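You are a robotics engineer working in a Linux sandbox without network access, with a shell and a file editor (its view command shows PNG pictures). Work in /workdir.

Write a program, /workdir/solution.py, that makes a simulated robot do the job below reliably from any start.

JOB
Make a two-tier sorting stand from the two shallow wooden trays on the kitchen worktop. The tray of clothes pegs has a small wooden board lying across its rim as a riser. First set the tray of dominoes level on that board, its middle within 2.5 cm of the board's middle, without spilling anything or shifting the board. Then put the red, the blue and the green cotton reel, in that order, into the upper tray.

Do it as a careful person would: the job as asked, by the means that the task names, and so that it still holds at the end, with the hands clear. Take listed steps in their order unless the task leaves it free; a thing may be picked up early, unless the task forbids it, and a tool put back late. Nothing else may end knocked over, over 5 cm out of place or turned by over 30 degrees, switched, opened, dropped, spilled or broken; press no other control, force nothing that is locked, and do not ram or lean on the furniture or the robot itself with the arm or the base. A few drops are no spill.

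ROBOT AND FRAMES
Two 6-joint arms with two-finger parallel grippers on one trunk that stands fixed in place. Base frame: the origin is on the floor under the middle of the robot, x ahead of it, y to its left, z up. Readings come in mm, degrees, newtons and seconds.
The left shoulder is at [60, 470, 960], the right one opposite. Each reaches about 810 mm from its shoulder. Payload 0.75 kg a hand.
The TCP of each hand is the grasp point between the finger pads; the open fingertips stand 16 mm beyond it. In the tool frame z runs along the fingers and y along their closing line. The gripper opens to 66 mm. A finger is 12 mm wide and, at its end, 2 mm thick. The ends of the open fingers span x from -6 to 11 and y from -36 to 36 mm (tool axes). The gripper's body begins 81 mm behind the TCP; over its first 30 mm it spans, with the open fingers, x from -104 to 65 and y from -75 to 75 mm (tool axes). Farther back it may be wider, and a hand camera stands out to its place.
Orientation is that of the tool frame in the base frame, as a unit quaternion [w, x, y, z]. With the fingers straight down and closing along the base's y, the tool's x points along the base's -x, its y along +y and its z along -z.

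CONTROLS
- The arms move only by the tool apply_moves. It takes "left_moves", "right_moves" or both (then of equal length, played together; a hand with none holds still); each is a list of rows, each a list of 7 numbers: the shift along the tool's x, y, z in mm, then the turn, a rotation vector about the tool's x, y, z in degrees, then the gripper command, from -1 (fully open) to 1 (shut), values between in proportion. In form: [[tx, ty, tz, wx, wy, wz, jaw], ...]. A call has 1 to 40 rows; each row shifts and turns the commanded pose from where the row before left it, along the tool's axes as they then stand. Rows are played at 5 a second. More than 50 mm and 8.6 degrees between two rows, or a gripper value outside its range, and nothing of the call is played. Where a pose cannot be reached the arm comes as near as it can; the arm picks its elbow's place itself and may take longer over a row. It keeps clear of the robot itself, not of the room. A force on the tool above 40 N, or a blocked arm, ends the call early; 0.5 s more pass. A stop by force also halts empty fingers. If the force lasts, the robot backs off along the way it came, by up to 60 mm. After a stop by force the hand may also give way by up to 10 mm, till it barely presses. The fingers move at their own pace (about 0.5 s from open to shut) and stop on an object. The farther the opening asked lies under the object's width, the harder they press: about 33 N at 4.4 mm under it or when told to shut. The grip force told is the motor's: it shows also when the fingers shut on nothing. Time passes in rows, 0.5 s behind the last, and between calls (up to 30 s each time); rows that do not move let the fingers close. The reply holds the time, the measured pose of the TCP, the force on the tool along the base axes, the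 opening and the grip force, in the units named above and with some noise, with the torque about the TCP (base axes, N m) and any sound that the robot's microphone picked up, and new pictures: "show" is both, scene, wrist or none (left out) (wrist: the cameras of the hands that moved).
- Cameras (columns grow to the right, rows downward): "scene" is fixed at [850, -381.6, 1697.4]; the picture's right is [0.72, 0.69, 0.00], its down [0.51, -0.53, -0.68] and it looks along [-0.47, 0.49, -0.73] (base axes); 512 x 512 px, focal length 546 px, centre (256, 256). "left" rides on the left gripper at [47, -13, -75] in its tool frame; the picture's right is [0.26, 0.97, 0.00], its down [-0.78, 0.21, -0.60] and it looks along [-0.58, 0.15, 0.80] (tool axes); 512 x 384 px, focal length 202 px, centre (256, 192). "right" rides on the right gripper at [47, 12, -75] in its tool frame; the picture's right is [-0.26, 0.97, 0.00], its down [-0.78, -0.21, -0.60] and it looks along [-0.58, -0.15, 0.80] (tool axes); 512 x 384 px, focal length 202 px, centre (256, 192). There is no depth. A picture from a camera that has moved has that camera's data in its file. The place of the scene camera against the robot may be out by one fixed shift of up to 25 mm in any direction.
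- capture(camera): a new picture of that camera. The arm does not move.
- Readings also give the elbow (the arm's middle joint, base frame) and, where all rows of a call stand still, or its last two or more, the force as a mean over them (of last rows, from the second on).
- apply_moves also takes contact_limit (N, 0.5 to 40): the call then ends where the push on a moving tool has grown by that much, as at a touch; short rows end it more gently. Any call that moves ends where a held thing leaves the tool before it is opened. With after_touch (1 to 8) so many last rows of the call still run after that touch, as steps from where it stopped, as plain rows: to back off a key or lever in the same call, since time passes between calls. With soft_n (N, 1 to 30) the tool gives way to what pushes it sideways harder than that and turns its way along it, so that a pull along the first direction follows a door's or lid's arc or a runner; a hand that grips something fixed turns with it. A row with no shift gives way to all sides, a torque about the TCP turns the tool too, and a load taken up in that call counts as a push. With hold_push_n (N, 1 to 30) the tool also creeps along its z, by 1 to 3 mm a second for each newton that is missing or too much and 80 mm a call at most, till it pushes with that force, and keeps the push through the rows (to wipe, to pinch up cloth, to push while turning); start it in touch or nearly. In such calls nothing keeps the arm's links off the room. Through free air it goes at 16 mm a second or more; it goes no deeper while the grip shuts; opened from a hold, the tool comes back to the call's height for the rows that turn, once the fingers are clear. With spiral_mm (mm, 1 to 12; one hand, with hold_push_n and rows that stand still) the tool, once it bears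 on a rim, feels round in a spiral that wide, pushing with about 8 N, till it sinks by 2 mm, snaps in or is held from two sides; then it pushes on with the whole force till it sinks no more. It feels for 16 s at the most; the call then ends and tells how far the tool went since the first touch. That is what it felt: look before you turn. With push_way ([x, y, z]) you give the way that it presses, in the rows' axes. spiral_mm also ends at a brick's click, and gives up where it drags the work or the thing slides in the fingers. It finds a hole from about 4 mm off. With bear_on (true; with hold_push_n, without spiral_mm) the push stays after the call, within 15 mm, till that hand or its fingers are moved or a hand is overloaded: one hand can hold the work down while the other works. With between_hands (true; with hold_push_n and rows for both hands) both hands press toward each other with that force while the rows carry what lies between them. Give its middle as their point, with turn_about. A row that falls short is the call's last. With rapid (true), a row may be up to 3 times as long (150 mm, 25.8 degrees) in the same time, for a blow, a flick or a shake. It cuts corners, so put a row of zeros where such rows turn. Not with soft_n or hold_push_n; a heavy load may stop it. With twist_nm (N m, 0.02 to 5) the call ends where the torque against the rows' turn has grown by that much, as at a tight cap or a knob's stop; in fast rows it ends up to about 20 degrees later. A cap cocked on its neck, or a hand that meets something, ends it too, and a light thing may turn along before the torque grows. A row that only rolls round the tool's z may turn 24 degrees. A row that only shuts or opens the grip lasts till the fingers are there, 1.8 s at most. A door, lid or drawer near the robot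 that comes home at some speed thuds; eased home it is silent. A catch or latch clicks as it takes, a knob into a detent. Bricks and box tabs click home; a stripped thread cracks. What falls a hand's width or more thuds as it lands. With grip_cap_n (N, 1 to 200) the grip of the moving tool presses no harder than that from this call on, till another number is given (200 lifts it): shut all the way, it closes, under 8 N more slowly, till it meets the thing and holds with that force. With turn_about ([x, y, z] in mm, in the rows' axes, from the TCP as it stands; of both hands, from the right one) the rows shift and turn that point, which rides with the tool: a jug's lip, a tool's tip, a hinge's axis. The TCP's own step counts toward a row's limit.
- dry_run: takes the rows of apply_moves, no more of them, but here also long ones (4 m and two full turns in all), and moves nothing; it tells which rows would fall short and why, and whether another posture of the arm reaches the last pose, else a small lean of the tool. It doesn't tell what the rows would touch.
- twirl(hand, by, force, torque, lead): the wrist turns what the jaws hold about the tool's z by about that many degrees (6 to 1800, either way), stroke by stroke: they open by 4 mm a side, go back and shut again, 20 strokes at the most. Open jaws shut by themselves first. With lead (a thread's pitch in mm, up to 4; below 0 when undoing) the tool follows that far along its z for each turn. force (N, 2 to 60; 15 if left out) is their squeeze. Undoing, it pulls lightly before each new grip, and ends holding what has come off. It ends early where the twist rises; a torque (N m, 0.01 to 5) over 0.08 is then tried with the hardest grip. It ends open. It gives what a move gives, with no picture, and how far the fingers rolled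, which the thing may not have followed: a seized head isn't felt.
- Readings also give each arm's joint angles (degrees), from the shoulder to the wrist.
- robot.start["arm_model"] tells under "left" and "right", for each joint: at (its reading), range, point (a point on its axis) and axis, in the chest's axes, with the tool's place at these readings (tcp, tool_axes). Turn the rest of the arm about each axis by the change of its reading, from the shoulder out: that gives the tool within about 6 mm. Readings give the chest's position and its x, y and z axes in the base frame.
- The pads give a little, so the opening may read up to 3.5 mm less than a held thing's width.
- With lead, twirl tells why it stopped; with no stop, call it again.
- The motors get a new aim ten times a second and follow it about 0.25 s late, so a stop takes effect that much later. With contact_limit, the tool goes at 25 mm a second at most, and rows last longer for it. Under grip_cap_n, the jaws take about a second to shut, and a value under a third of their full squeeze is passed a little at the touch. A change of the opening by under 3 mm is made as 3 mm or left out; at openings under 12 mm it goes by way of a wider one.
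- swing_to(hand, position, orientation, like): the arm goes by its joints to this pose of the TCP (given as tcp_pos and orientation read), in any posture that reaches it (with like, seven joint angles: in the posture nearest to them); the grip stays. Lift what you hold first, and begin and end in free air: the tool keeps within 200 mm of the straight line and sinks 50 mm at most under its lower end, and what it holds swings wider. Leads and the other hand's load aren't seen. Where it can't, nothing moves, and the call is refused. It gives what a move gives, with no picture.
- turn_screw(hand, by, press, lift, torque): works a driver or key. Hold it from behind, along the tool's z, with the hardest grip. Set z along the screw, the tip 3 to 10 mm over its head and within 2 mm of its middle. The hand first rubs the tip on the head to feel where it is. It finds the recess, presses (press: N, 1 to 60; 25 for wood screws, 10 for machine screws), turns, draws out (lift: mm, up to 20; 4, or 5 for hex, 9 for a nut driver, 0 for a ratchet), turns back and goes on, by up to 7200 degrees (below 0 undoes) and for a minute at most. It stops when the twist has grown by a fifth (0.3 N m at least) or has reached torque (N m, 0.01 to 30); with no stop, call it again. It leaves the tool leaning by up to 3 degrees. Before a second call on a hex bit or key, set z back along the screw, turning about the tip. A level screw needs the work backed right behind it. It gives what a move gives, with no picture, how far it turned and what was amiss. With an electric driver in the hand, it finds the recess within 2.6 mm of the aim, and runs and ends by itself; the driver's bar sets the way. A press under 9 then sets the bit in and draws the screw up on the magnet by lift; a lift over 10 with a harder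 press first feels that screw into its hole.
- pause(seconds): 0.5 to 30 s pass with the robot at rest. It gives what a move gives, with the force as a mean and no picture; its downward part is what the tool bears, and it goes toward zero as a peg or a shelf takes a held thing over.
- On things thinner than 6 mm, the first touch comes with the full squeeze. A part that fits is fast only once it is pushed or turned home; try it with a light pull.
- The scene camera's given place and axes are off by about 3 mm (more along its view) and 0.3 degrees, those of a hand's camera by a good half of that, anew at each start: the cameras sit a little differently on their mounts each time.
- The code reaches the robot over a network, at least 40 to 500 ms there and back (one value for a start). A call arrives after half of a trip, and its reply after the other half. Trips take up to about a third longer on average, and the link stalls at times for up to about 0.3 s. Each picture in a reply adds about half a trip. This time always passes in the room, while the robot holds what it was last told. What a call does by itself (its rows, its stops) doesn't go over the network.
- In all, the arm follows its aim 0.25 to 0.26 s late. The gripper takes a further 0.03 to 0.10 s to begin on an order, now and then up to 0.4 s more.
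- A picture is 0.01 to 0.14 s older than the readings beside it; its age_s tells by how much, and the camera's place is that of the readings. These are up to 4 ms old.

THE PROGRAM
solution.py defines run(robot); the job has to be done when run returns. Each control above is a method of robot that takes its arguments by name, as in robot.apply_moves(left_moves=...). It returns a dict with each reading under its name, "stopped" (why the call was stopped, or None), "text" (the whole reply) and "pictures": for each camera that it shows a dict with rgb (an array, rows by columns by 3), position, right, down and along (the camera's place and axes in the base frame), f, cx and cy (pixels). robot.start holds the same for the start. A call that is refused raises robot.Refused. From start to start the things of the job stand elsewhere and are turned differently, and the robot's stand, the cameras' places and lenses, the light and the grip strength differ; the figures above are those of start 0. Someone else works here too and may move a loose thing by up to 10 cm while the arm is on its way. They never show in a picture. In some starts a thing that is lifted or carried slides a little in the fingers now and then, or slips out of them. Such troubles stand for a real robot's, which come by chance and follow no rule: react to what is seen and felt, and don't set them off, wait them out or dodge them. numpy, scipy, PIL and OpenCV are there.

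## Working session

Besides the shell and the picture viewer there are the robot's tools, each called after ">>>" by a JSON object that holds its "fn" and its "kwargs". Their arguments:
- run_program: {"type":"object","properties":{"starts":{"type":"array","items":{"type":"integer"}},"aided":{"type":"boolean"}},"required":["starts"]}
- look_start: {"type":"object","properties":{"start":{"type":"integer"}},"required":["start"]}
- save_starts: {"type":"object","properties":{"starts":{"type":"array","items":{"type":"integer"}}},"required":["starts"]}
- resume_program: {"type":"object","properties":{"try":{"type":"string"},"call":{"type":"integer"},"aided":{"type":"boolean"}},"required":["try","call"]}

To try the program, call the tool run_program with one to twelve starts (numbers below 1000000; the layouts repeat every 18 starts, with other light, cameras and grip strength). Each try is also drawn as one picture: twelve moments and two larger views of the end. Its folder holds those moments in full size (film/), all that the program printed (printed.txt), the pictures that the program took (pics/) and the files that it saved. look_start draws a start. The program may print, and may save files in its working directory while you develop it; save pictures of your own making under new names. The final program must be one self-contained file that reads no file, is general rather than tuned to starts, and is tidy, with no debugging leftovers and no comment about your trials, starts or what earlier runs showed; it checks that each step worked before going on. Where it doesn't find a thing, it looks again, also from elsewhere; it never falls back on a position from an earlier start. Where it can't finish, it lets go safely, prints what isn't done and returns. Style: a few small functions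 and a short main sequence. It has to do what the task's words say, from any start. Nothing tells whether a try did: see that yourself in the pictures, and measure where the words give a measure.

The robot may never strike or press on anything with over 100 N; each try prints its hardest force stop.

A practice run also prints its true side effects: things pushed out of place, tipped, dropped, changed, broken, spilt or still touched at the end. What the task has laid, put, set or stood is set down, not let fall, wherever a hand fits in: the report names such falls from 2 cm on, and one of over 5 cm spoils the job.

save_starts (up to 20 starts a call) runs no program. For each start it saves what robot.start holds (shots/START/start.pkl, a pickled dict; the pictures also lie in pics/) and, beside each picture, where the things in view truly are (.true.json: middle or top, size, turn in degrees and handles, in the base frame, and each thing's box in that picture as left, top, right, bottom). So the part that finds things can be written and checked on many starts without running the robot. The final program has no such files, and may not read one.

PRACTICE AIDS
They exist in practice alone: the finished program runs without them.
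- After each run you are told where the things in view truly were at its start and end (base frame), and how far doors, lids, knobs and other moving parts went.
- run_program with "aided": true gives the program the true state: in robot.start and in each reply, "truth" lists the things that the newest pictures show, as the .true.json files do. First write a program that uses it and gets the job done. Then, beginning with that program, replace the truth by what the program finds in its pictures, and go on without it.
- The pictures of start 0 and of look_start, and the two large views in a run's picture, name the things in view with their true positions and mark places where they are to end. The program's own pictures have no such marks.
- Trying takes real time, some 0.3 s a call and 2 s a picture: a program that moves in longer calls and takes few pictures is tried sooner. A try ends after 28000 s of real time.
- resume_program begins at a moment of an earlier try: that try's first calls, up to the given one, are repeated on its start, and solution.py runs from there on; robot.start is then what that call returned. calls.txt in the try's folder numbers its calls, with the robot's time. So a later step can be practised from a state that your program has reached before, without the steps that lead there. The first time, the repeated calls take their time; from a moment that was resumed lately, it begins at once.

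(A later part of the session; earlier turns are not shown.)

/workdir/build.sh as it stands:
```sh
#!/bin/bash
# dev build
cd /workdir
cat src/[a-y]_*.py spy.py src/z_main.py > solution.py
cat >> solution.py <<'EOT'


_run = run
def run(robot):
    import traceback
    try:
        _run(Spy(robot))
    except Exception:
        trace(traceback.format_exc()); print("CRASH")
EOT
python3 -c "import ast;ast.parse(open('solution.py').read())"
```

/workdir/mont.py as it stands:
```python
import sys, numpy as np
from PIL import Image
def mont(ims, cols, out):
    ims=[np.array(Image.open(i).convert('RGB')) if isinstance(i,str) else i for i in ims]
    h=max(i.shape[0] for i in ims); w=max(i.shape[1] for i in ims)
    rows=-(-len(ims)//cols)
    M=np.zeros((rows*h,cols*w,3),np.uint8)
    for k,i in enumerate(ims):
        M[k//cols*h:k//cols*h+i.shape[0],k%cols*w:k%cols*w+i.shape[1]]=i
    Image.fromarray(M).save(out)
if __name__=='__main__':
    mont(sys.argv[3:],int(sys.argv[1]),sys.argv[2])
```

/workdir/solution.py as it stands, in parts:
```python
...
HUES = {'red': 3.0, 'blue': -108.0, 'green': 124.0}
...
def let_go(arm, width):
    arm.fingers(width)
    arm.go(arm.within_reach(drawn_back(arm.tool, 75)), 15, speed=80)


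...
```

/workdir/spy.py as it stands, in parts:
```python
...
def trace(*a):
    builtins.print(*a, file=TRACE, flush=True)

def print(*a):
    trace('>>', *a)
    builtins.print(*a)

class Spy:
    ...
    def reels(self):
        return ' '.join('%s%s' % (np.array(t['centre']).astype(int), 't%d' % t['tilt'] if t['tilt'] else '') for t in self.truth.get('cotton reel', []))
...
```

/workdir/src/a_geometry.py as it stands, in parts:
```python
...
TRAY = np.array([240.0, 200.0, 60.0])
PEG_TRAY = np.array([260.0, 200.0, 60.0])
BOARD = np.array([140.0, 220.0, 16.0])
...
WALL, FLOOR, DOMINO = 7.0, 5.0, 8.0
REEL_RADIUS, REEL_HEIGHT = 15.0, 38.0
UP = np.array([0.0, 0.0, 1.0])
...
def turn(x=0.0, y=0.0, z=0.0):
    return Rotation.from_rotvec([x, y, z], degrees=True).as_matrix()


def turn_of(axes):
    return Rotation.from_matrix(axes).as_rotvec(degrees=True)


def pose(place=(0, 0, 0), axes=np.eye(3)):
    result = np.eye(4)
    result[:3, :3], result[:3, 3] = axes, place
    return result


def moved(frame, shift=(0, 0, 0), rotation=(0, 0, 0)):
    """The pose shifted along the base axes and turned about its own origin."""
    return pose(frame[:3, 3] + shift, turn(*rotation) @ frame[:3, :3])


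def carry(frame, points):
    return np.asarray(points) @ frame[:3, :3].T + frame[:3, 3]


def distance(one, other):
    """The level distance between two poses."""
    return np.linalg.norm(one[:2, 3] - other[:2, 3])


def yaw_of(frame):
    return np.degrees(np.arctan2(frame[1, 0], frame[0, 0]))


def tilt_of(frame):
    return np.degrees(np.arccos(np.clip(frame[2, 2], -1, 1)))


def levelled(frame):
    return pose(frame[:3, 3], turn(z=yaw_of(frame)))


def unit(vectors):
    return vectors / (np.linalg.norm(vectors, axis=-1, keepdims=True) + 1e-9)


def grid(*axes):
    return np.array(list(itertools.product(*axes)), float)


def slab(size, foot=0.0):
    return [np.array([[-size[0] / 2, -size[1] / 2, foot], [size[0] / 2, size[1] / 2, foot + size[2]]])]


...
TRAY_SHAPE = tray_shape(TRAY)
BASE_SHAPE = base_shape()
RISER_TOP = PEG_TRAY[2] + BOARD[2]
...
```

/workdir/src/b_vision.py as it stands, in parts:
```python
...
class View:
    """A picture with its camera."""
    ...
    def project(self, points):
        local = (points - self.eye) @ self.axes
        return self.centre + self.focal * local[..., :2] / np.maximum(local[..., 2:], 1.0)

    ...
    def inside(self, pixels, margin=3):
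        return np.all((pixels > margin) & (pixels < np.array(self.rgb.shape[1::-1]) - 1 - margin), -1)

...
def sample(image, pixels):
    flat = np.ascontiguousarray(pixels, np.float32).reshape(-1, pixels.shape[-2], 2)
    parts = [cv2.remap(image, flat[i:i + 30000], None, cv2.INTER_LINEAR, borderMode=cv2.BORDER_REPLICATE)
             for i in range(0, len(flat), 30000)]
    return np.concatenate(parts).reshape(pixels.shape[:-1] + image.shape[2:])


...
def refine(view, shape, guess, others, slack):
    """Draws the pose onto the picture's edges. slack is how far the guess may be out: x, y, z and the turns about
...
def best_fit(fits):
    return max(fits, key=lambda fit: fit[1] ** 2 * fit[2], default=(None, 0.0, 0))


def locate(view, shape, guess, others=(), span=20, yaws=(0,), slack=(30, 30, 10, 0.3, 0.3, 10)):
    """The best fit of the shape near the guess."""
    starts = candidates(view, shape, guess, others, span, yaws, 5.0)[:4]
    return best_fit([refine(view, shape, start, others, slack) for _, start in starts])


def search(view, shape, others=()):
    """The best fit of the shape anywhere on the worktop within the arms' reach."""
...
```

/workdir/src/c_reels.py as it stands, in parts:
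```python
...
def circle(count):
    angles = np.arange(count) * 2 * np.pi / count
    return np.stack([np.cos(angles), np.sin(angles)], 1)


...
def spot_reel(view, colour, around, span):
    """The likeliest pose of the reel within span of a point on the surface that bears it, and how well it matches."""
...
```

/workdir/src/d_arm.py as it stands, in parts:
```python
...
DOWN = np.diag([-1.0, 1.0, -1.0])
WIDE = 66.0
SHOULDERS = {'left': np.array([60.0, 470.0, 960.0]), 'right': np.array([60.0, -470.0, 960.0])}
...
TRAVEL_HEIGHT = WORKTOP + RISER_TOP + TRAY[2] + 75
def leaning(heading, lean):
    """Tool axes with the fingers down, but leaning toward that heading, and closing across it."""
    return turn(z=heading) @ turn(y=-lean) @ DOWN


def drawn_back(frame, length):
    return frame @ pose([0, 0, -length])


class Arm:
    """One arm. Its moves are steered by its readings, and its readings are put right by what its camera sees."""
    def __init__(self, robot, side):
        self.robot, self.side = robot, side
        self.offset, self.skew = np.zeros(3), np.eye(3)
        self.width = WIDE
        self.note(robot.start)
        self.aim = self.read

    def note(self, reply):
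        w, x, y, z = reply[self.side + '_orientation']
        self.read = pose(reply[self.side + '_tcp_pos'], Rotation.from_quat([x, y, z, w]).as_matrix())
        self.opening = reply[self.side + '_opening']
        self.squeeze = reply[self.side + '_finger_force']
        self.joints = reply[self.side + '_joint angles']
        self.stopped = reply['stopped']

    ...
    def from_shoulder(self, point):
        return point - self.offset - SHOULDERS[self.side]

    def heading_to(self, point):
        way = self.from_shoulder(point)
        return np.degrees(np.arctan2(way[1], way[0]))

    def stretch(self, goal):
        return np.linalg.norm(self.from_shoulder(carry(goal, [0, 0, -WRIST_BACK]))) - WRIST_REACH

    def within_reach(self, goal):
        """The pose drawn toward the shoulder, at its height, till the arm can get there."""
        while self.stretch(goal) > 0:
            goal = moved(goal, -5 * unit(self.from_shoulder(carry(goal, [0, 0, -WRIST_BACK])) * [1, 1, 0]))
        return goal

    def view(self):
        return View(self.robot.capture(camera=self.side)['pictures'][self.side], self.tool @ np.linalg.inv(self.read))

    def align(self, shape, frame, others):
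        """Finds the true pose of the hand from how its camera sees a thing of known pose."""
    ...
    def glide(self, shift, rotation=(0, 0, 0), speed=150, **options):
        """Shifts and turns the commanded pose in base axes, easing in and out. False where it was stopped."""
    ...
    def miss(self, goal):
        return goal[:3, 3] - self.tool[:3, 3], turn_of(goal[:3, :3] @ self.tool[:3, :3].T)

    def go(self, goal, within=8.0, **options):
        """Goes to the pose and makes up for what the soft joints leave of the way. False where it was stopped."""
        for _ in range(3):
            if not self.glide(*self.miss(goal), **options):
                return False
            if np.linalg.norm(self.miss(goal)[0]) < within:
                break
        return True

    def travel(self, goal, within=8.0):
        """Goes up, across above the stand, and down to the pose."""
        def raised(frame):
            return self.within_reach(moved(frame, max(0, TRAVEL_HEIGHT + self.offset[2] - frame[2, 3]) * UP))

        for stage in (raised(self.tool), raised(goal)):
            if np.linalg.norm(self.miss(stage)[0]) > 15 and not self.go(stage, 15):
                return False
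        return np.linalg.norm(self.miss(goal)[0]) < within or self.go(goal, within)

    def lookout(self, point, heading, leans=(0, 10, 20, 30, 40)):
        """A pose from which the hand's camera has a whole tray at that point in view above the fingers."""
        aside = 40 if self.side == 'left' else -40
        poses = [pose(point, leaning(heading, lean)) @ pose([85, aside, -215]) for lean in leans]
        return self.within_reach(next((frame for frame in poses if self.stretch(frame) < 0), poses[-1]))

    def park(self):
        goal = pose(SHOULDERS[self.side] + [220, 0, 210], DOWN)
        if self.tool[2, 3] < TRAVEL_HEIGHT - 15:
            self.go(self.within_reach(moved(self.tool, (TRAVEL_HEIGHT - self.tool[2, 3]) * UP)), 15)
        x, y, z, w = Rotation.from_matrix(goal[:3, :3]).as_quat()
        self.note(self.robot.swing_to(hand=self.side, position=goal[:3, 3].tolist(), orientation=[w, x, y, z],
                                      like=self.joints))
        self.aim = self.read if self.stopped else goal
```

View /workdir/dbg/m.png

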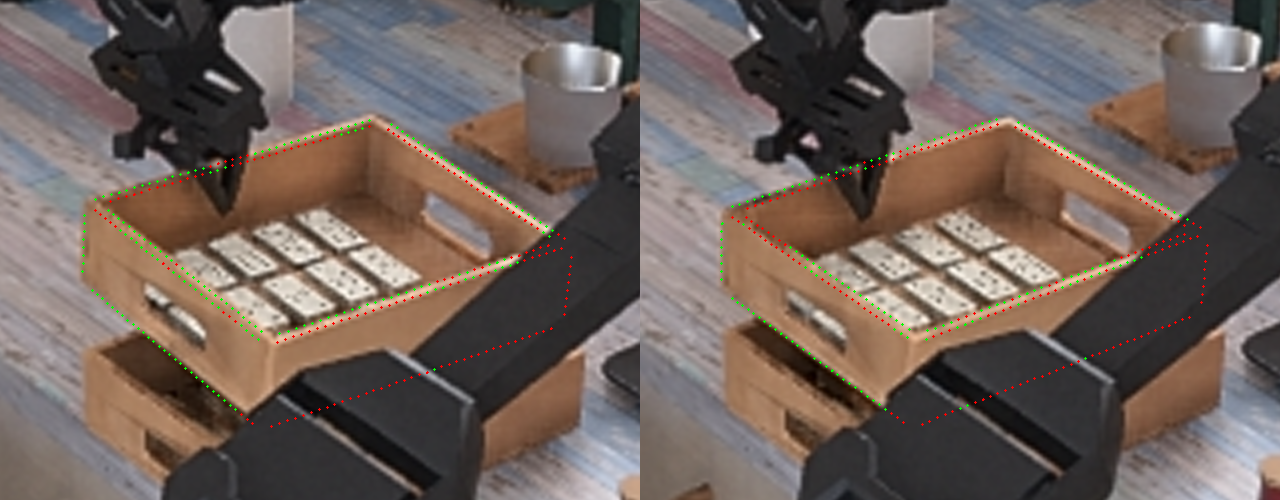

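```bash
cd /workdir && cp -r src src_old1 && python3 - <<'EOF'
p='/workdir/src/d_arm.py'
s=open(p).read()
s=s.replace('''    def travel(self, goal, within=8.0):''','''    def land(self, goal, speed):
        """Comes down to the pose and, once at its height, neither lifts nor drags what it has set down."""
        for _ in range(3):
            shift, rotation = self.miss(goal)
            if shift[2] > -2 or not self.glide(shift, rotation, speed):
                break

    def travel(self, goal, within=8.0):''')
i=s.index("    def park(self):")
s=s[:i]+'''    def park(self):
        """Takes the hand up and out of the scene camera's way."""
        goal = pose(SHOULDERS[self.side] + [200, 95 * self.outward, 210], DOWN)
        if np.linalg.norm(goal[:3, 3] - self.read[:3, 3]) < 30:
            return
        if self.tool[2, 3] < TRAVEL_HEIGHT - 15:
            self.go(self.raised(self.tool), 15)
        try:
            self.note(self.robot.swing_to(hand=self.side, position=goal[:3, 3].tolist(), orientation=[0, 0, 1, 0],
                                          like=self.joints))
            self.aim = self.read if self.stopped else goal
        except self.robot.Refused:
            self.go(moved(goal, self.offset), 20)
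'''
s=s.replace('''        def raised(frame):
            return self.within_reach(moved(frame, max(0, TRAVEL_HEIGHT + self.offset[2] - frame[2, 3]) * UP))

        for stage in (raised(self.tool), raised(goal)):
            if np.linalg.norm(self.miss(stage)[0]) > 15 and not self.go(stage, 15):
                return False
        return np.linalg.norm(self.miss(goal)[0]) < within or self.go(goal, within)
''','''        stages = (self.raised(self.tool), 20), (self.raised(goal), 15), (goal, within)
        return all(self.is_at(stage, near) or self.go(stage, near) for stage, near in stages)
''')
s=s.replace('''    def view(self):
''','''    def raised(self, frame):
        return self.within_reach(moved(frame, max(0, TRAVEL_HEIGHT + self.offset[2] - frame[2, 3]) * UP))

    def view(self):
''')
s=s.replace('''    def go(self, goal, within=8.0, **options):''','''    def is_at(self, goal, within):
        shift, rotation = self.miss(goal)
        return np.linalg.norm(shift) < within and np.linalg.norm(rotation) < 5

    def go(self, goal, within=8.0, **options):''')
s=s.replace('''            if np.linalg.norm(self.miss(goal)[0]) < within:
                break
''','''            if self.is_at(goal, within):
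                break
''')
s=s.replace('''        aside = 40 if self.side == 'left' else -40
        poses = [pose(point, leaning(heading, lean)) @ pose([85, aside, -215]) for lean in leans]
''','''        poses = [pose(point, leaning(heading, lean)) @ pose([85, 40 * self.outward, -215]) for lean in leans]
''')
s=s.replace('''        self.robot, self.side = robot, side
''','''        self.robot, self.side, self.outward = robot, side, np.sign(SHOULDERS[side][1])
''')
s=s.replace("leans=(0, 10, 20, 30, 40)","leans=(10, 20, 30, 40)")
s=s.replace('''    def lookout(self''','''    def let_go(self, width):
        self.fingers(width)
        self.go(self.within_reach(drawn_back(self.tool, 75)), 20, speed=80)

    def lookout(self''')
open(p,'w').write(s)
EOF
cat > src/e_tray.py <<'EOF'


# ---------------------------------------------------------------- the scene

def trusted(fit, least=0.6):
    frame, share, count = fit
    trace('   fit %.2f %d' % (share, count))
    return frame if share > least and count > 60 else None


def refind(view, shape, last, others):
    """The best fit at the last known pose or, unless that is beyond doubt, anywhere around it."""
    slack = (40, 40, 1.5, 0.3, 0.3, 20)
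    fit = refine(view, shape, last, others, slack)
    if fit[1] > 0.85 and fit[2] > 120:
        return fit
    return best_fit([fit, locate(view, shape, last, others, 120, range(-40, 41, 5), slack)])


class Scene:
    """The arms, and where the things were last seen. All poses are as the scene camera places them."""

    def __init__(self, robot):
        self.robot = robot
        self.left, self.right = Arm(robot, 'left'), Arm(robot, 'right')
        self.base = self.tray = None
        self.reels = {}

    def view(self):
        return View(self.robot.capture(camera='scene')['pictures']['scene'])

    def survey(self):
        """Parks both arms and looks for the trays afresh."""
        self.left.park()
        self.right.park()
        view = self.view()
        base = trusted(search(view, BASE_SHAPE))
        tray = None if base is None else trusted(search(view, TRAY_SHAPE, [(BASE_SHAPE, base)]))
        if tray is not None:
            self.base, self.tray = base, tray
        return tray is not None

    def follow(self):
        """Looks where the standing trays are now. False if the domino tray isn't seen near its last place."""
        view = self.view()
        tray = trusted(refind(view, TRAY_SHAPE, self.tray, [(BASE_SHAPE, self.base)]))
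        self.tray = self.tray if tray is None else tray
        self.follow_base(view)
        return tray is not None

    def follow_base(self, view):
        base = trusted(refind(view, BASE_SHAPE, self.base, [(TRAY_SHAPE, self.tray)]))
        self.base = self.base if base is None else base
        trace('follow base', None if base is None else base[:3, 3], 'tray', self.tray[:3, 3], turn_of(self.tray[:3, :3]))

    def seat(self):
        """Where the domino tray is to stand: in the middle of the board and square to it."""
        quarters = round((yaw_of(self.tray) - yaw_of(self.base)) / 90)
        return pose(self.base[:3, 3] + RISER_TOP * UP, turn(z=yaw_of(self.base) + 90 * quarters))

    def is_up(self):
        return self.tray[2, 3] > self.base[2, 3] + RISER_TOP / 2

    def is_stacked(self):
        return self.is_up() and distance(self.tray, self.seat()) < 16 and tilt_of(self.tray) < 3


# ---------------------------------------------------------------- the domino tray

LEFT_WALL, NEAR_WALL = 90, 180
GRIP_DEPTH, WALL_OPENING = 22.0, 48.0
DROOP = 230.0  # degrees that the pinched tray hangs down, times the squeeze in N


def wall_grip(tray, facing):
    """The pinch on the middle of the wall that faces that way."""
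    quarters = round((facing - yaw_of(tray)) / 90)
    out = TRAY[quarters % 2] / 2 - WALL / 2
    along, heading = (8, -90) if facing == LEFT_WALL else (0, 90)
    return levelled(tray) @ pose(axes=turn(z=90 * quarters)) @ pose([out, along, TRAY[2] - GRIP_DEPTH], leaning(heading, 25))


def holds_wall(arm):
    return arm.width == 0 and 2 < arm.opening < 14


def take_tray(scene, facing):
    """Pinches a wall of the standing domino tray with the left hand. Backs off if the tray is moved meanwhile."""
    def stays():
        return scene.follow() and distance(grip, wall_grip(scene.tray, facing)) < 8

    arm, grip = scene.left, wall_grip(scene.tray, facing)
    arm.width = WALL_OPENING
    if not (arm.travel(arm.lookout(scene.tray[:3, 3] + 30 * UP, 0), 15) and stays()
            and arm.align(TRAY_SHAPE, scene.tray, [(BASE_SHAPE, scene.base)])
            and arm.travel(drawn_back(grip, 70), 4) and stays()):
        return False
    arm.view()
    if arm.go(grip, 3, speed=50, contact_limit=20) or arm.is_at(grip, 8):
        if stays():
            arm.fingers(0)
        if holds_wall(arm):
            scene.follow()
            return True
    arm.let_go(WALL_OPENING)
    return False


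def slide_tray(scene, shift):
    arm = scene.left
    hold = np.linalg.inv(arm.tool) @ scene.tray
    arm.go(moved(arm.tool, shift), 6, speed=50)
    scene.tray = moved(scene.tray, (arm.tool @ hold - scene.tray)[:3, 3] * [1, 1, 0])


def slide_clear(scene):
    """Slides the pinched tray sideways, if need be, so that it can be lifted past the board."""
    corners = carry(np.linalg.inv(scene.base) @ scene.tray, grid(*slab(TRAY)[0].T))
    side = np.sign(corners[:, 1].mean())
    lack = 25 - ((side * corners[:, 1]).min() - BOARD[1] / 2)
    if lack > 4:
        slide_tray(scene, side * lack * scene.base[:3, 1])


def draw_forward(scene):
    """Slides the tray by its near wall till it is abreast of the peg tray, away from the tall things at the back."""
    if take_tray(scene, NEAR_WALL):
        slide_clear(scene)
        slide_tray(scene, [scene.base[0, 3] - scene.tray[0, 3], 0, 0])
        scene.left.let_go(WALL_OPENING)


def bring(scene, goal, within=6, speed=60):
    """Moves the held tray to that pose and sees how it hangs in the hand there. False if it was stopped or lost."""
    arm = scene.left
    hold = np.linalg.inv(arm.tool) @ scene.tray
    arrived = arm.go(goal @ np.linalg.inv(hold), within, speed=speed)
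    scene.tray = arm.tool @ hold
    view = scene.view()
    seen = trusted(locate(view, TRAY_SHAPE, scene.tray, [(BASE_SHAPE, scene.base)], 20, (-4, 0, 4), (20, 20, 10, 10, 10, 10)), 0.5)
    scene.tray = scene.tray if seen is None else seen
    scene.follow_base(view)
    return arrived and holds_wall(arm)


def carry_tray(scene, home):
    """Lifts the pinched tray from its place, keeps it level and brings it just above the middle of the board."""
    tool = scene.left.tool
    droop = unit(np.cross(UP, (home - tool)[:3, 3])) * DROOP / max(scene.left.squeeze, 15)
    scene.tray = moved(tool, rotation=droop) @ np.linalg.inv(tool) @ home
    if not (bring(scene, moved(home, 20 * UP), speed=30)
            and bring(scene, pose([*home[:2, 3], scene.seat()[2, 3] + 30], home[:3, :3]))
            and bring(scene, moved(scene.seat(), 30 * UP))):
        return False
    for _ in range(4):
        if not bring(scene, moved(scene.seat(), 14 * UP), 3, 40):
            return False
        if distance(scene.tray, scene.seat()) < 5 and tilt_of(scene.tray) < 3:
            break
    return True


def set_tray_down(scene, height):
    """Lowers the held tray till its foot is at that height, turning the hand back as the tray stops hanging in it."""
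    arm = scene.left
    resting = pose([*scene.tray[:2, 3], height], turn(z=yaw_of(scene.tray)))
    goal = resting @ np.linalg.inv(scene.tray) @ arm.tool
    arm.land(moved(goal, -2 * UP, unit(np.cross(UP, goal[:3, 1])) * np.degrees(np.arcsin(goal[2, 1]))), 25)
    scene.tray = resting
    arm.let_go(30)


def lift_onto_board(scene):
    if not take_tray(scene, LEFT_WALL):
        return
    if not scene.is_up():
        slide_clear(scene)
    home = levelled(scene.tray)
    if carry_tray(scene, home):
        set_tray_down(scene, scene.seat()[2, 3])
    elif holds_wall(scene.left):
        bring(scene, pose([*home[:2, 3], scene.tray[2, 3]], home[:3, :3]))
        set_tray_down(scene, home[2, 3])
    else:
        scene.left.let_go(WALL_OPENING)
    scene.left.park()


def stack_trays(scene):
    for _ in range(8):
        if not (scene.tray is not None and scene.follow() or scene.survey()):
            continue
        trace('placed', distance(scene.tray, scene.seat()))
        if scene.is_stacked():
            return True
        if not scene.is_up() and scene.tray[0, 3] > scene.base[0, 3] + 60:
            draw_forward(scene)
        else:
            lift_onto_board(scene)
    return False
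EOF
cat > src/f_place.py <<'EOF'


# ---------------------------------------------------------------- room for the hand

REEL_SHAPE = (slab([28, 28, REEL_HEIGHT], -REEL_HEIGHT / 2), None)
ABOVE_MIDDLE = 10 * UP


def is_standing(reel):
    return abs(reel[2, 2]) > 0.7


def opening_for(reel):
    return 48.0 if is_standing(reel) else 56.0


def hand_points(width):
    """Points on the outside of the right hand, in tool axes: fingers, rail, front bracket and camera."""
    fingers = [[x, side * (width / 2 + y), z]
               for z, front, back, thick in ((16, -6, 11, 3), (0, -9, 13, 8), (-18, -13, 16, 14), (-36, -17, 20, 20),
                                             (-55, -22, 25, 26))
               for x in (front, back) for y in (0, thick) for side in (-1, 1)]
    return np.vstack([fingers, grid([-35, 0, 35], range(-75, 76, 15), [-81, -111]),
                      grid([-60, -85, -110], [-33, 0, 33], [-95, -130]), grid([40, 53], [0, 12, 25], [-70]),
                      grid([65], [0, 12, 25], [-80])])


def clearance(grip, hand, boxes):
    """The least distance between the points of the hand and the (box, pose) pairs, on its way in along its fingers."""
    points = carry(grip, np.vstack([hand - [0, 0, back] for back in (0, 12, 25, 45, 70)]))
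    least = np.inf
    for box, frame in boxes:
        local = (points - frame[:3, 3]) @ frame[:3, :3]
        outside = np.maximum(box[0] - local, local - box[1])
        least = min(least, (np.linalg.norm(np.maximum(outside, 0), axis=1) + np.minimum(outside.max(1), 0)).min())
    return least


def obstacles(scene, colour):
    """The solid parts of the stand, other than its floors, and the other reels."""
    bodies = [(BASE_SHAPE, scene.base), (TRAY_SHAPE, scene.tray)]
    bodies += [(REEL_SHAPE, reel) for name, reel in scene.reels.items() if name != colour]
    return [(box, frame) for (boxes, _), frame in bodies for box in boxes if box[1][2] - box[0][2] > FLOOR]


def best_grip(scene, colour, points, lean, reel=None):
    """The grip at one of these points with most room round the hand, and that room. It is square to a lying reel."""
    arm, boxes, hand = scene.right, obstacles(scene, colour), hand_points(opening_for(scene.reels[colour]))
    options = []
    for point, swerve in itertools.product(points, range(-30, 61, 10)):
        grip = pose(point, leaning(arm.heading_to(point) + swerve, lean))
        askew = 0 if reel is None else abs(reel[:3, 2] @ grip[:3, 1])
        if max(arm.stretch(grip), arm.stretch(drawn_back(grip, 75))) < 0 and not 0.3 < askew < 0.95:
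            room = min(clearance(grip, hand, boxes), 14)
            options.append((room - 0.02 * abs(swerve) + 0.02 * np.linalg.norm(arm.from_shoulder(point)), room, grip))
    return max(options, key=lambda option: option[0], default=(0, -np.inf, None))[1:]


def tray_spots(scene, colour):
    """Free places for the TCP with the reel set down on the dominoes, in the part of the tray that the board bears."""
    height = FLOOR + DOMINO + REEL_RESTS[0 if is_standing(scene.reels[colour]) else 1][2, 3]
    spots = carry(scene.tray, grid(range(-54, 37, 18), range(-54, 55, 18), [height])) + ABOVE_MIDDLE
    return [spot for spot in spots
            if all(distance(pose(spot), reel) > 45 for name, reel in scene.reels.items() if name != colour)]


def leans_for(arm, point):
    """Leans of the hand, the first of them the least with which it comfortably reaches the point."""
    reaching = [lean for lean in range(25, 41, 5) if arm.stretch(pose(point, leaning(arm.heading_to(point), lean))) < 0]
    return sorted(range(15, 46, 5), key=lambda lean: abs(lean - min(reaching, default=40) - 1))


def plan_grip(scene, colour):
    """A grip on the reel whose lean also serves for setting it into the tray, or None if there is none."""
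    reel, best = scene.reels[colour], (-8, None)
    for lean in leans_for(scene.right, scene.tray[:3, 3] + 45 * UP):
        room, grip = best_grip(scene, colour, [reel[:3, 3] + ABOVE_MIDDLE], lean, reel)
        if room > best[0]:
            room = min(room, best_grip(scene, colour, tray_spots(scene, colour), lean)[0])
        if room > best[0]:
            best = room, grip
        if best[0] >= 12:
            break
    trace('plan', colour, '%.0f' % best[0])
    return best[1]


# ---------------------------------------------------------------- the reels

SURE, LIKELY = 0.45, 0.2


def is_in_tray(scene, reel):
    place = carry(np.linalg.inv(scene.tray), reel[:3, 3])
    return bool(np.all(abs(place[:2]) < TRAY[:2] / 2 - WALL - 8) and 0 < place[2] < TRAY[2])


def reel_in_tray(scene, view, colour):
    reel, score = spot_reel(view, colour, scene.tray[:3, 3] + (FLOOR + DOMINO) * UP, 108)
    trace('in tray?', colour, None if reel is None else reel[:3, 3] - scene.tray[:3, 3], '%.2f' % score)
    return (reel, score) if score > 0 and is_in_tray(scene, reel) else (None, 0.0)


def reel_on_worktop(scene, view, colour):
    reel, score = spot_reel(view, colour, scene.base[:3, 3] + [30, -220, 0], 270)
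    trace('on worktop?', colour, None if reel is None else reel[:3, 3], '%.2f' % score)
    return (reel, score) if score > 0 and distance(reel, scene.base) > PEG_TRAY[1] / 2 else (None, 0.0)


def views_of_reels(scene, with_scene_camera):
    """Pictures to look for reels in: from the scene camera, and then from the right hand at several places."""
    arm = scene.right
    if with_scene_camera:
        arm.park()
        yield scene.view()
    arm.width = WIDE
    for shift in ([0, -200, 0], [-50, -330, 0], [120, -260, 0], [0, 0, RISER_TOP + 30]):
        point = scene.base[:3, 3] + shift
        arm.travel(arm.lookout(point, arm.heading_to(point), (20, 30, 40)), 20)
        yield arm.view()


def find_reel(scene, colour, with_scene_camera):
    """Looks for the reel on the worktop and in the tray till it is sure of it, and keeps the best sighting."""
    best = None, 0.12
    for view in views_of_reels(scene, with_scene_camera):
        best = max(best, reel_on_worktop(scene, view, colour), reel_in_tray(scene, view, colour), key=lambda seen: seen[1])
        if best[1] > SURE:
            break
    if best[0] is not None:
        scene.reels[colour] = best[0]
    return best[0] is not None


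def note_reels(scene, view):
    """Takes note of the reels that this picture shows on the worktop, where they are new or have been moved."""
    for colour in HUES:
        last = scene.reels.get(colour)
        if last is None or not is_in_tray(scene, last):
            reel, score = reel_on_worktop(scene, view, colour)
            if score > LIKELY and last is None or score > SURE and distance(reel, last) > 25:
                scene.reels[colour] = reel


def correct_grip(scene, colour, grip):
    """The grip put right by a look from the hand, or None if the reel is gone from there or another is in the way."""
    view, last = scene.right.view(), scene.reels[colour]
    reel, score = spot_reel(view, colour, np.array([*last[:2, 3], scene.base[2, 3]]), 130)
    trace('close', colour, None if reel is None else (reel - last)[:3, 3], '%.2f' % score, '' if reel is None or is_standing(reel) else 'lying')
    if score < LIKELY:
        del scene.reels[colour]
        return None
    if distance(reel, last) > 25 or abs(reel[:3, 2] @ last[:3, 2]) < 0.9:
        scene.reels[colour] = reel
        return None
    note_reels(scene, view)
    return moved(grip, (reel - last)[:3, 3])


def take_reel(scene, colour):
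    """Closes in on the reel by sight and grips it."""
    arm, planned = scene.right, plan_grip(scene, colour)
    arm.width = opening_for(scene.reels[colour])
    if planned is None or not arm.travel(drawn_back(planned, 75), 8):
        del scene.reels[colour]
        return False
    for back, speed in ((38, 60), (0, 40)):
        grip = correct_grip(scene, colour, planned)
        if grip is None or not arm.go(drawn_back(grip, back), 3, speed=speed):
            break
    else:
        arm.fingers(0)
        if holds_reel(arm):
            return True
    arm.let_go(opening_for(planned))
    return False


def holds_reel(arm):
    return arm.width == 0 and 18 < arm.opening < 42


def onto_domino(view, point):
    """The shift from that point, level with the dominoes' faces, to the nearest place where one bears a reel squarely."""
    shifts = grid(range(-20, 21, 2), range(-20, 21, 2), [0])
    foot = np.vstack([radius * circle(12) for radius in (6, 11, 14)]) @ np.eye(2, 3)
    pixels = view.project(point + shifts[:, None] + foot)
    light = sample(cv2.morphologyEx(view.rgb[..., 2], cv2.MORPH_CLOSE, np.ones((13, 13))), pixels)
    low, high = np.percentile(light, [5, 95])
    support = (np.clip((light - low) / (high - low + 1) * 3 - 1, 0, 1) * view.inside(pixels)).mean(1)
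    best = np.argmax(support - 0.0004 * (shifts ** 2).sum(1))
    trace('domino', shifts[best], '%.2f' % support[best], low, high)
    return shifts[best]


def put_reel(scene, colour):
    """Carries the held reel over the upper tray and sets it down on a domino."""
    arm, reel = scene.right, scene.reels[colour]
    _, put = best_grip(scene, colour, tray_spots(scene, colour), 180 - tilt_of(arm.tool))
    trace('put', put[:3, 3] - scene.tray[:3, 3])
    if arm.travel(drawn_back(moved(put, 50 * UP), 15), 8) and holds_reel(arm):
        put = moved(put, onto_domino(arm.view(), np.array([*put[:2, 3], scene.tray[2, 3] + FLOOR + DOMINO])))
        if arm.go(moved(put, 20 * UP), 4, speed=50):
            arm.land(moved(put, -3 * UP), 30)
    was_held = holds_reel(arm)
    arm.let_go(opening_for(reel))
    del scene.reels[colour]
    if was_held:
        seen, score = reel_in_tray(scene, arm.view(), colour)
        if score > LIKELY:
            scene.reels[colour] = seen


def move_reel(scene, colour):
    for attempt in range(8):
        if colour in scene.reels or find_reel(scene, colour, attempt % 3 != 2):
            if is_in_tray(scene, scene.reels[colour]):
                return True
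            if take_reel(scene, colour):
                put_reel(scene, colour)
    return False


def ready_right_hand(scene):
    """Finds the true pose of the right hand from a look at the upper tray."""
    arm, middle = scene.right, scene.tray[:3, 3] + 30 * UP
    arm.offset = scene.left.offset
    return any(arm.travel(arm.lookout(middle, arm.heading_to(middle) + swerve), 15)
               and arm.align(TRAY_SHAPE, scene.tray, [(BASE_SHAPE, scene.base)]) for swerve in (0, 20, -20))
EOF
cat > src/z_main.py <<'EOF'


def run(robot):
    scene = Scene(robot)
    if not stack_trays(scene):
        print('Not done: the tray is not on the board.')
        return
    note_reels(scene, scene.view())
    ready_right_hand(scene)
    for colour in HUES:
        if not move_reel(scene, colour):
            print('Not done:', colour)
            break
    scene.right.park()
    scene.follow()
EOF
./build.sh; cat > t7.py <<'EOF'
from dev import *
import dev
dev.trace=lambda *a:None
g=moved(wall_grip(pose([400,250,905]),90),rotation=(-8,0,0))
print(g[:3,1]*10, moved(g,rotation=unit(np.cross(UP, g[:3, 1])) * np.degrees(np.arcsin(g[2, 1])))[:3,1]*10)
EOF
python3 t7.py
```

```text
[ 0.   9.9 -1.4] [ 0. 10. -0.]
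```

```bash
cd /workdir && python3 - <<'EOF'
p='/workdir/src/f_place.py'
s=open(p).read()
s=s.replace("""    arm.width = opening_for(scene.reels[colour])
    if planned""","""    arm.width = opening = opening_for(scene.reels[colour])
    if planned""").replace("arm.let_go(opening_for(planned))","arm.let_go(opening)")
open(p,'w').write(s)
EOF
./build.sh
cat > summ.py <<'EOF'
import sys,re,pickle,glob
import numpy as np
for d in sorted(glob.glob('runs/%s_start*'%sys.argv[1]),key=lambda d:int(d.split('start')[1])):
    tr=open(d+'/trace.txt').read().split('\n')
    print('==',d)
    for l in tr:
        if re.match(sys.argv[2] if len(sys.argv)>2 else r'(align|placed|close|domino|in tray|plan|>>|Trace|\w+Error|      TEXT)',l): print('  ',l[:150])
EOF
```

```text
(no output)
```

>>> {"fn": "run_program", "kwargs": {"starts": [36,37,38,39,40,41], "aided": true}}

```text
start 36: the program ran to its end; ended at 26 s after 10 calls; force stops 0; side effects: none; picture: runs/010_start36/film.png
truly, at the start (base frame, mm): domino box middle [542.0, 239.0, 935.0], turned -90.0 degrees; bare bread board middle [520.0, 20.0, 973.0], turned -90.0 degrees; cotton reel middle [558.0, -225.0, 924.0], turned -59.0 degrees; cotton reel middle [467.0, -213.0, 924.0], turned 51.0 degrees; cotton reel middle [623.0, -176.0, 924.0], turned -45.0 degrees; clothes peg middle [440.0, -25.0, 916.0], turned -86.0 degrees; clothes peg middle [469.0, -25.0, 916.0], turned -94.0 degrees; clothes peg middle [500.0, -22.0, 916.0], turned -93.0 degrees; peg box middle [520.0, 20.0, 935.0], turned -90.0 degrees; clothes peg middle [580.0, -21.0, 916.0], turned -94.0 degrees; 0-4 domino middle [451.0, 184.0, 914.0], turned -90.0 degrees; clothes peg middle [612.0, -21.0, 916.0],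 turned -88.0 degrees; clothes peg middle [584.0, 63.0, 916.0], turned -92.0 degrees; 1-4 domino middle [485.0, 183.0, 914.0], turned -90.0 degrees
truly, at the end (base frame, mm): domino box middle [542.0, 239.0, 935.0], turned -90.0 degrees; bare bread board middle [520.0, 20.0, 973.0], turned -90.0 degrees; cotton reel middle [558.0, -225.0, 924.0], turned -59.0 degrees; cotton reel middle [467.0, -213.0, 924.0], turned 51.0 degrees; cotton reel middle [623.0, -176.0, 924.0], turned -45.0 degrees; 0-0 domino middle [451.0, 294.0, 914.0], turned -90.0 degrees; 0-6 domino middle [487.0, 295.0, 914.0], turned -90.0 degrees; 1-6 domino middle [521.0, 295.0, 914.0], turned -90.0 degrees
Not done: the tray is not on the board.

start 37: the program ran to its end; ended at 150 s after 100 calls; force stops 1, the hardest at 40 N; side effects: none; picture: runs/010_start37/film.png
truly, at the start (base frame, mm): domino box middle [410.0, 255.0, 935.0], turned -90.0 degrees; bare bread board middle [370.0, 20.0, 973.0], turned -90.0 degrees; cotton reel middle [458.0, -181.0, 924.0], turned 116.0 degrees; cotton reel middle [359.0, -334.0, 924.0], turned 151.0 degrees; cotton reel middle [328.0, -262.0, 924.0], turned -168.0 degrees; clothes peg middle [264.0, 62.0, 916.0], turned -95.0 degrees; clothes peg middle [292.0, 62.0, 916.0], turned -85.0 degrees; clothes peg middle [319.0, 63.0, 916.0], turned -96.0 degrees; clothes peg middle [264.0, -23.0, 916.0], turned -86.0 degrees; clothes peg middle [290.0, -25.0, 916.0], turned -86.0 degrees; 0-4 domino middle [319.0, 200.0, 914.0], turned -90.0 degrees; clothes peg middle [319.0, -25.0, 916.0], turned -94.0 degrees; peg box middle [370.0, 20.0, 935.0], turned -90.0 degrees; 1-4 domino middle [353.0, 199.0, 914.0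], turned -90.0 degrees; 2-5 domino middle [389.0, 198.0, 914.0], turned -90.0 degrees; 0-2 domino middle [319.0, 256.0, 914.0], turned -90.0 degrees
truly, at the end (base frame, mm): domino box middle [371.0, 19.0, 1011.0], turned -91.0 degrees; bare bread board middle [370.0, 20.0, 973.0], turned -90.0 degrees; cotton reel middle [398.0, 54.0, 1013.0], turned 131.0 degrees; cotton reel middle [317.0, 79.0, 1013.0], turned 179.0 degrees; cotton reel middle [346.0, 17.0, 1013.0], turned -144.0 degrees; water jug middle [586.0, 454.0, 985.0], turned -10.0 degrees; batter jug middle [578.0, 722.0, 965.0], turned 20.0 degrees; enamel bowl middle [635.0, -610.0, 945.0], turned 180.0 degrees
truly, parts that move: kitchen scale tare button slides from 0 (shut) to 2 (open) mm: -0 at the start, -0 to -0 on the way, -0 at the end

start 38: the program ran to its end; ended at 185 s after 116 calls; force stops 0; side effects: none; picture: runs/010_start38/film.png
truly, at the start (base frame, mm): domino box middle [351.0, 332.0, 935.0], turned -90.0 degrees; bare bread board middle [370.0, -30.0, 973.0], turned -90.0 degrees; cotton reel middle [354.0, -253.0, 924.0], turned 77.0 degrees; cotton reel middle [436.0, -293.0, 924.0], turned 167.0 degrees; cotton reel middle [365.0, -175.0, 924.0], turned -49.0 degrees; clothes peg middle [264.0, -73.0, 916.0], turned -86.0 degrees; clothes peg middle [290.0, -75.0, 916.0], turned -86.0 degrees; clothes peg middle [319.0, -75.0, 916.0], turned -94.0 degrees; clothes peg middle [292.0, 12.0, 916.0], turned -85.0 degrees; clothes peg middle [264.0, 12.0, 916.0], turned -95.0 degrees; clothes peg middle [319.0, 13.0, 916.0], turned -96.0 degrees; peg box middle [370.0, -30.0, 935.0], turned -90.0 degrees; clothes peg middle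 [403.0, 15.0, 916.0], turned -92.0 degrees; clothes peg middle [403.0, -70.0, 916.0], turned -93.0 degrees; clothes peg middle [430.0, -71.0, 916.0], turned -94.0 degrees; clothes peg middle [434.0, 13.0, 916.0], turned -92.0 degrees
truly, at the end (base frame, mm): domino box middle [371.0, -29.0, 1011.0], turned -91.0 degrees; bare bread board middle [370.0, -30.0, 973.0], turned -90.0 degrees; cotton reel middle [421.0, 10.0, 1013.0], turned 99.0 degrees; cotton reel middle [353.0, 22.0, 1013.0], turned -160.0 degrees; cotton reel middle [389.0, -35.0, 1013.0], turned -63.0 degrees; batter jug middle [578.0, 672.0, 965.0], turned 20.0 degrees; mug middle [571.0, -423.0, 948.0], turned -170.0 degrees; water jug middle [586.0, 404.0, 985.0], turned -10.0 degrees; enamel bowl middle [635.0, -660.0, 945.0], turned 180.0 degrees
truly, parts that move: kitchen scale tare button slides from 0 (shut) to 2 (open) mm: -0 at the start, -0 to -0 on the way, -0 at the end

start 39: the program ran to its end; ended at 154 s after 111 calls; force stops 0; side effects: none; picture: runs/010_start39/film.png
truly, at the start (base frame, mm): domino box middle [356.0, 290.0, 935.0], turned -90.0 degrees; bare bread board middle [370.0, -30.0, 973.0], turned -90.0 degrees; cotton reel middle [421.0, -305.0, 924.0], turned 73.0 degrees; cotton reel middle [408.0, -217.0, 924.0], turned 57.0 degrees; cotton reel middle [340.0, -236.0, 924.0], turned 65.0 degrees; clothes peg middle [292.0, 12.0, 916.0], turned -85.0 degrees; clothes peg middle [264.0, 12.0, 916.0], turned -95.0 degrees; clothes peg middle [319.0, 13.0, 916.0], turned -96.0 degrees; peg box middle [370.0, -30.0, 935.0], turned -90.0 degrees; clothes peg middle [290.0, -75.0, 916.0], turned -86.0 degrees; clothes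 peg middle [319.0, -75.0, 916.0], turned -94.0 degrees; clothes peg middle [264.0, -73.0, 916.0], turned -86.0 degrees; clothes peg middle [434.0, 13.0, 916.0], turned -92.0 degrees; 1-4 domino middle [299.0, 234.0, 914.0], turned -90.0 degrees; 0-4 domino middle [265.0, 235.0, 914.0], turned -90.0 degrees; 2-5 domino middle [335.0, 233.0, 914.0], turned -90.0 degrees
truly, at the end (base frame, mm): domino box middle [368.0, -29.0, 1011.0], turned -91.0 degrees; bare bread board middle [370.0, -30.0, 973.0], turned -90.0 degrees; cotton reel middle [385.0, 25.0, 1013.0], turned 104.0 degrees; cotton reel middle [416.0, -31.0, 1013.0], turned 73.0 degrees; cotton reel middle [346.0, -19.0, 1013.0], turned 82.0 degrees; batter jug middle [578.0, 672.0, 965.0], turned 20.0 degrees; mug middle [571.0, -423.0, 948.0], turned -170.0 degrees; water jug middle [586.0, 404.0, 985.0], turned -10.0 degrees; enamel bowl middle [635.0, -660.0, 945.0], turned 180.0 degrees
truly, parts that move: kitchen scale tare button slides from 0 (shut) to 2 (open) mm: -0 at the start, -0 to -0 on the way, -0 at the end

start 40: the program ran to its end; ended at 181 s after 130 calls; force stops 0; side effects: domino1 tipped; domino5 tipped; domino7 tipped; picture: runs/010_start40/film.png
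truly, at the start (base frame, mm): domino box middle [359.0, 340.0, 935.0], turned -90.0 degrees; bare bread board middle [370.0, -30.0, 973.0], turned -90.0 degrees; cotton reel middle [501.0, -182.0, 924.0], turned -32.0 degrees; cotton reel middle [328.0, -357.0, 924.0], turned 62.0 degrees; cotton reel middle [336.0, -197.0, 924.0], turned -93.0 degrees; clothes peg middle [264.0, 12.0, 916.0], turned -95.0 degrees; clothes peg middle [292.0, 12.0, 916.0], turned -85.0 degrees; clothes peg middle [319.0, 13.0, 916.0], turned -96.0 degrees; peg box middle [370.0, -30.0, 935.0], turned -90.0 degrees; clothes peg middle [403.0, 15.0, 916.0], turned -92.0 degrees; clothes peg middle [264.0, -73.0, 916.0], turned -86.0 degrees; clothes peg middle [290.0, -75.0, 916.0], turned -86.0 degrees; clothes peg middle [319.0, -75.0, 916.0], turned -94.0 degrees; clothes peg middle [434.0, 13.0, 916.0], turned -92.0 degrees; clothes peg middle [403.0, -70.0, 916.0], turned -93.0 degrees; clothes peg middle [462.0, 12.0, 916.0], turned -85.0 degrees
truly, at the end (base frame, mm): domino box middle [370.0, -29.0, 1011.0], turned -91.0 degrees; bare bread board middle [370.0, -30.0, 973.0], turned -90.0 degrees; cotton reel middle [407.0, 21.0, 1013.0], turned -61.0 degrees; cotton reel middle [335.0, 23.0, 1013.0], turned 101.0 degrees; cotton reel middle [392.0, -39.0, 1013.0], turned -76.0 degrees; Pepper drawer middle [179.0, 905.0, 1340.0], slid to 0.0 (shut 0.0, open 101.0); batter jug middle [578.0, 672.0, 965.0], turned 20.0 degrees; mug middle [571.0, -423.0, 948.0], turned -170.0 degrees; water jug middle [586.0, 404.0, 985.0], turned -10.0 degrees; Paprika drawer middle [61.0, 905.0, 1340.0], slid to 0.0 (shut 0.0, open 101.0); enamel bowl middle [635.0, -660.0, 945.0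], turned 180.0 degrees
truly, parts that move: Pepper drawer slides from 0 (shut) to 101 (open) mm: 0 at the start, 0 to 0 on the way, 0 at the end; Paprika drawer slides from 0 (shut) to 101 (open) mm: 0 at the start, 0 to 0 on the way, 0 at the end; kitchen scale tare button slides from 0 (shut) to 2 (open) mm: -0 at the start, -0 to -0 on the way, -0 at the end

start 41: the program ran to its end; ended at 161 s after 100 calls; force stops 0; side effects: none; picture: runs/010_start41/film.png
truly, at the start (base frame, mm): domino box middle [336.0, 312.0, 935.0], turned -90.0 degrees; bare bread board middle [370.0, -80.0, 973.0], turned -90.0 degrees; cotton reel middle [388.0, -351.0, 924.0], turned -166.0 degrees; cotton reel middle [462.0, -220.0, 924.0], turned -25.0 degrees; cotton reel middle [400.0, -268.0, 924.0], turned -72.0 degrees; clothes peg middle [290.0, -125.0, 916.0], turned -86.0 degrees; clothes peg middle [264.0, -123.0, 916.0], turned -86.0 degrees; peg box middle [370.0, -80.0, 935.0], turned -90.0 degrees; 1-6 domino middle [316.0, 368.0, 914.0], turned -90.0 degrees; 0-6 domino middle [281.0, 368.0, 914.0], turned -90.0 degrees; 3-3 domino middle [351.0, 367.0, 914.0], turned -90.0 degrees; 0-0 domino middle [245.0, 367.0, 914.0], turned -90.0 degrees; 4-6 domino middle [387.0, 368.0, 914.0], turned -90.0 degrees; clothes peg middle [430.0, -122.0, 916.0], turned -94.0 degrees; clothes peg middle [292.0, -38.0, 916.0], turned -85.0 degrees; clothes peg middle [264.0, -38.0, 916.0], turned -95.0 degrees
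truly, at the end (base frame, mm): domino box middle [370.0, -78.0, 1011.0], turned -91.0 degrees; bare bread board middle [370.0, -80.0, 973.0], turned -90.0 degrees; cotton reel middle [420.0, -28.0, 1013.0], turned -125.0 degrees; cotton reel middle [352.0, -23.0, 1013.0], turned -40.0 degrees; cotton reel middle [419.0, -81.0, 1013.0], turned -61.0 degrees; batter jug middle [578.0, 622.0, 965.0], turned 20.0 degrees; mug middle [571.0, -474.0, 948.0], turned -170.0 degrees; teaspoon middle [560.0, -350.0, 909.0], turned -170.0 degrees; water jug middle [587.0, 354.0, 985.0], turned -10.0 degrees
truly, parts that move: kitchen scale tare button slides from 0 (shut) to 2 (open) mm: -0 at the start, -0 to -0 on the way, -0 at the end
```

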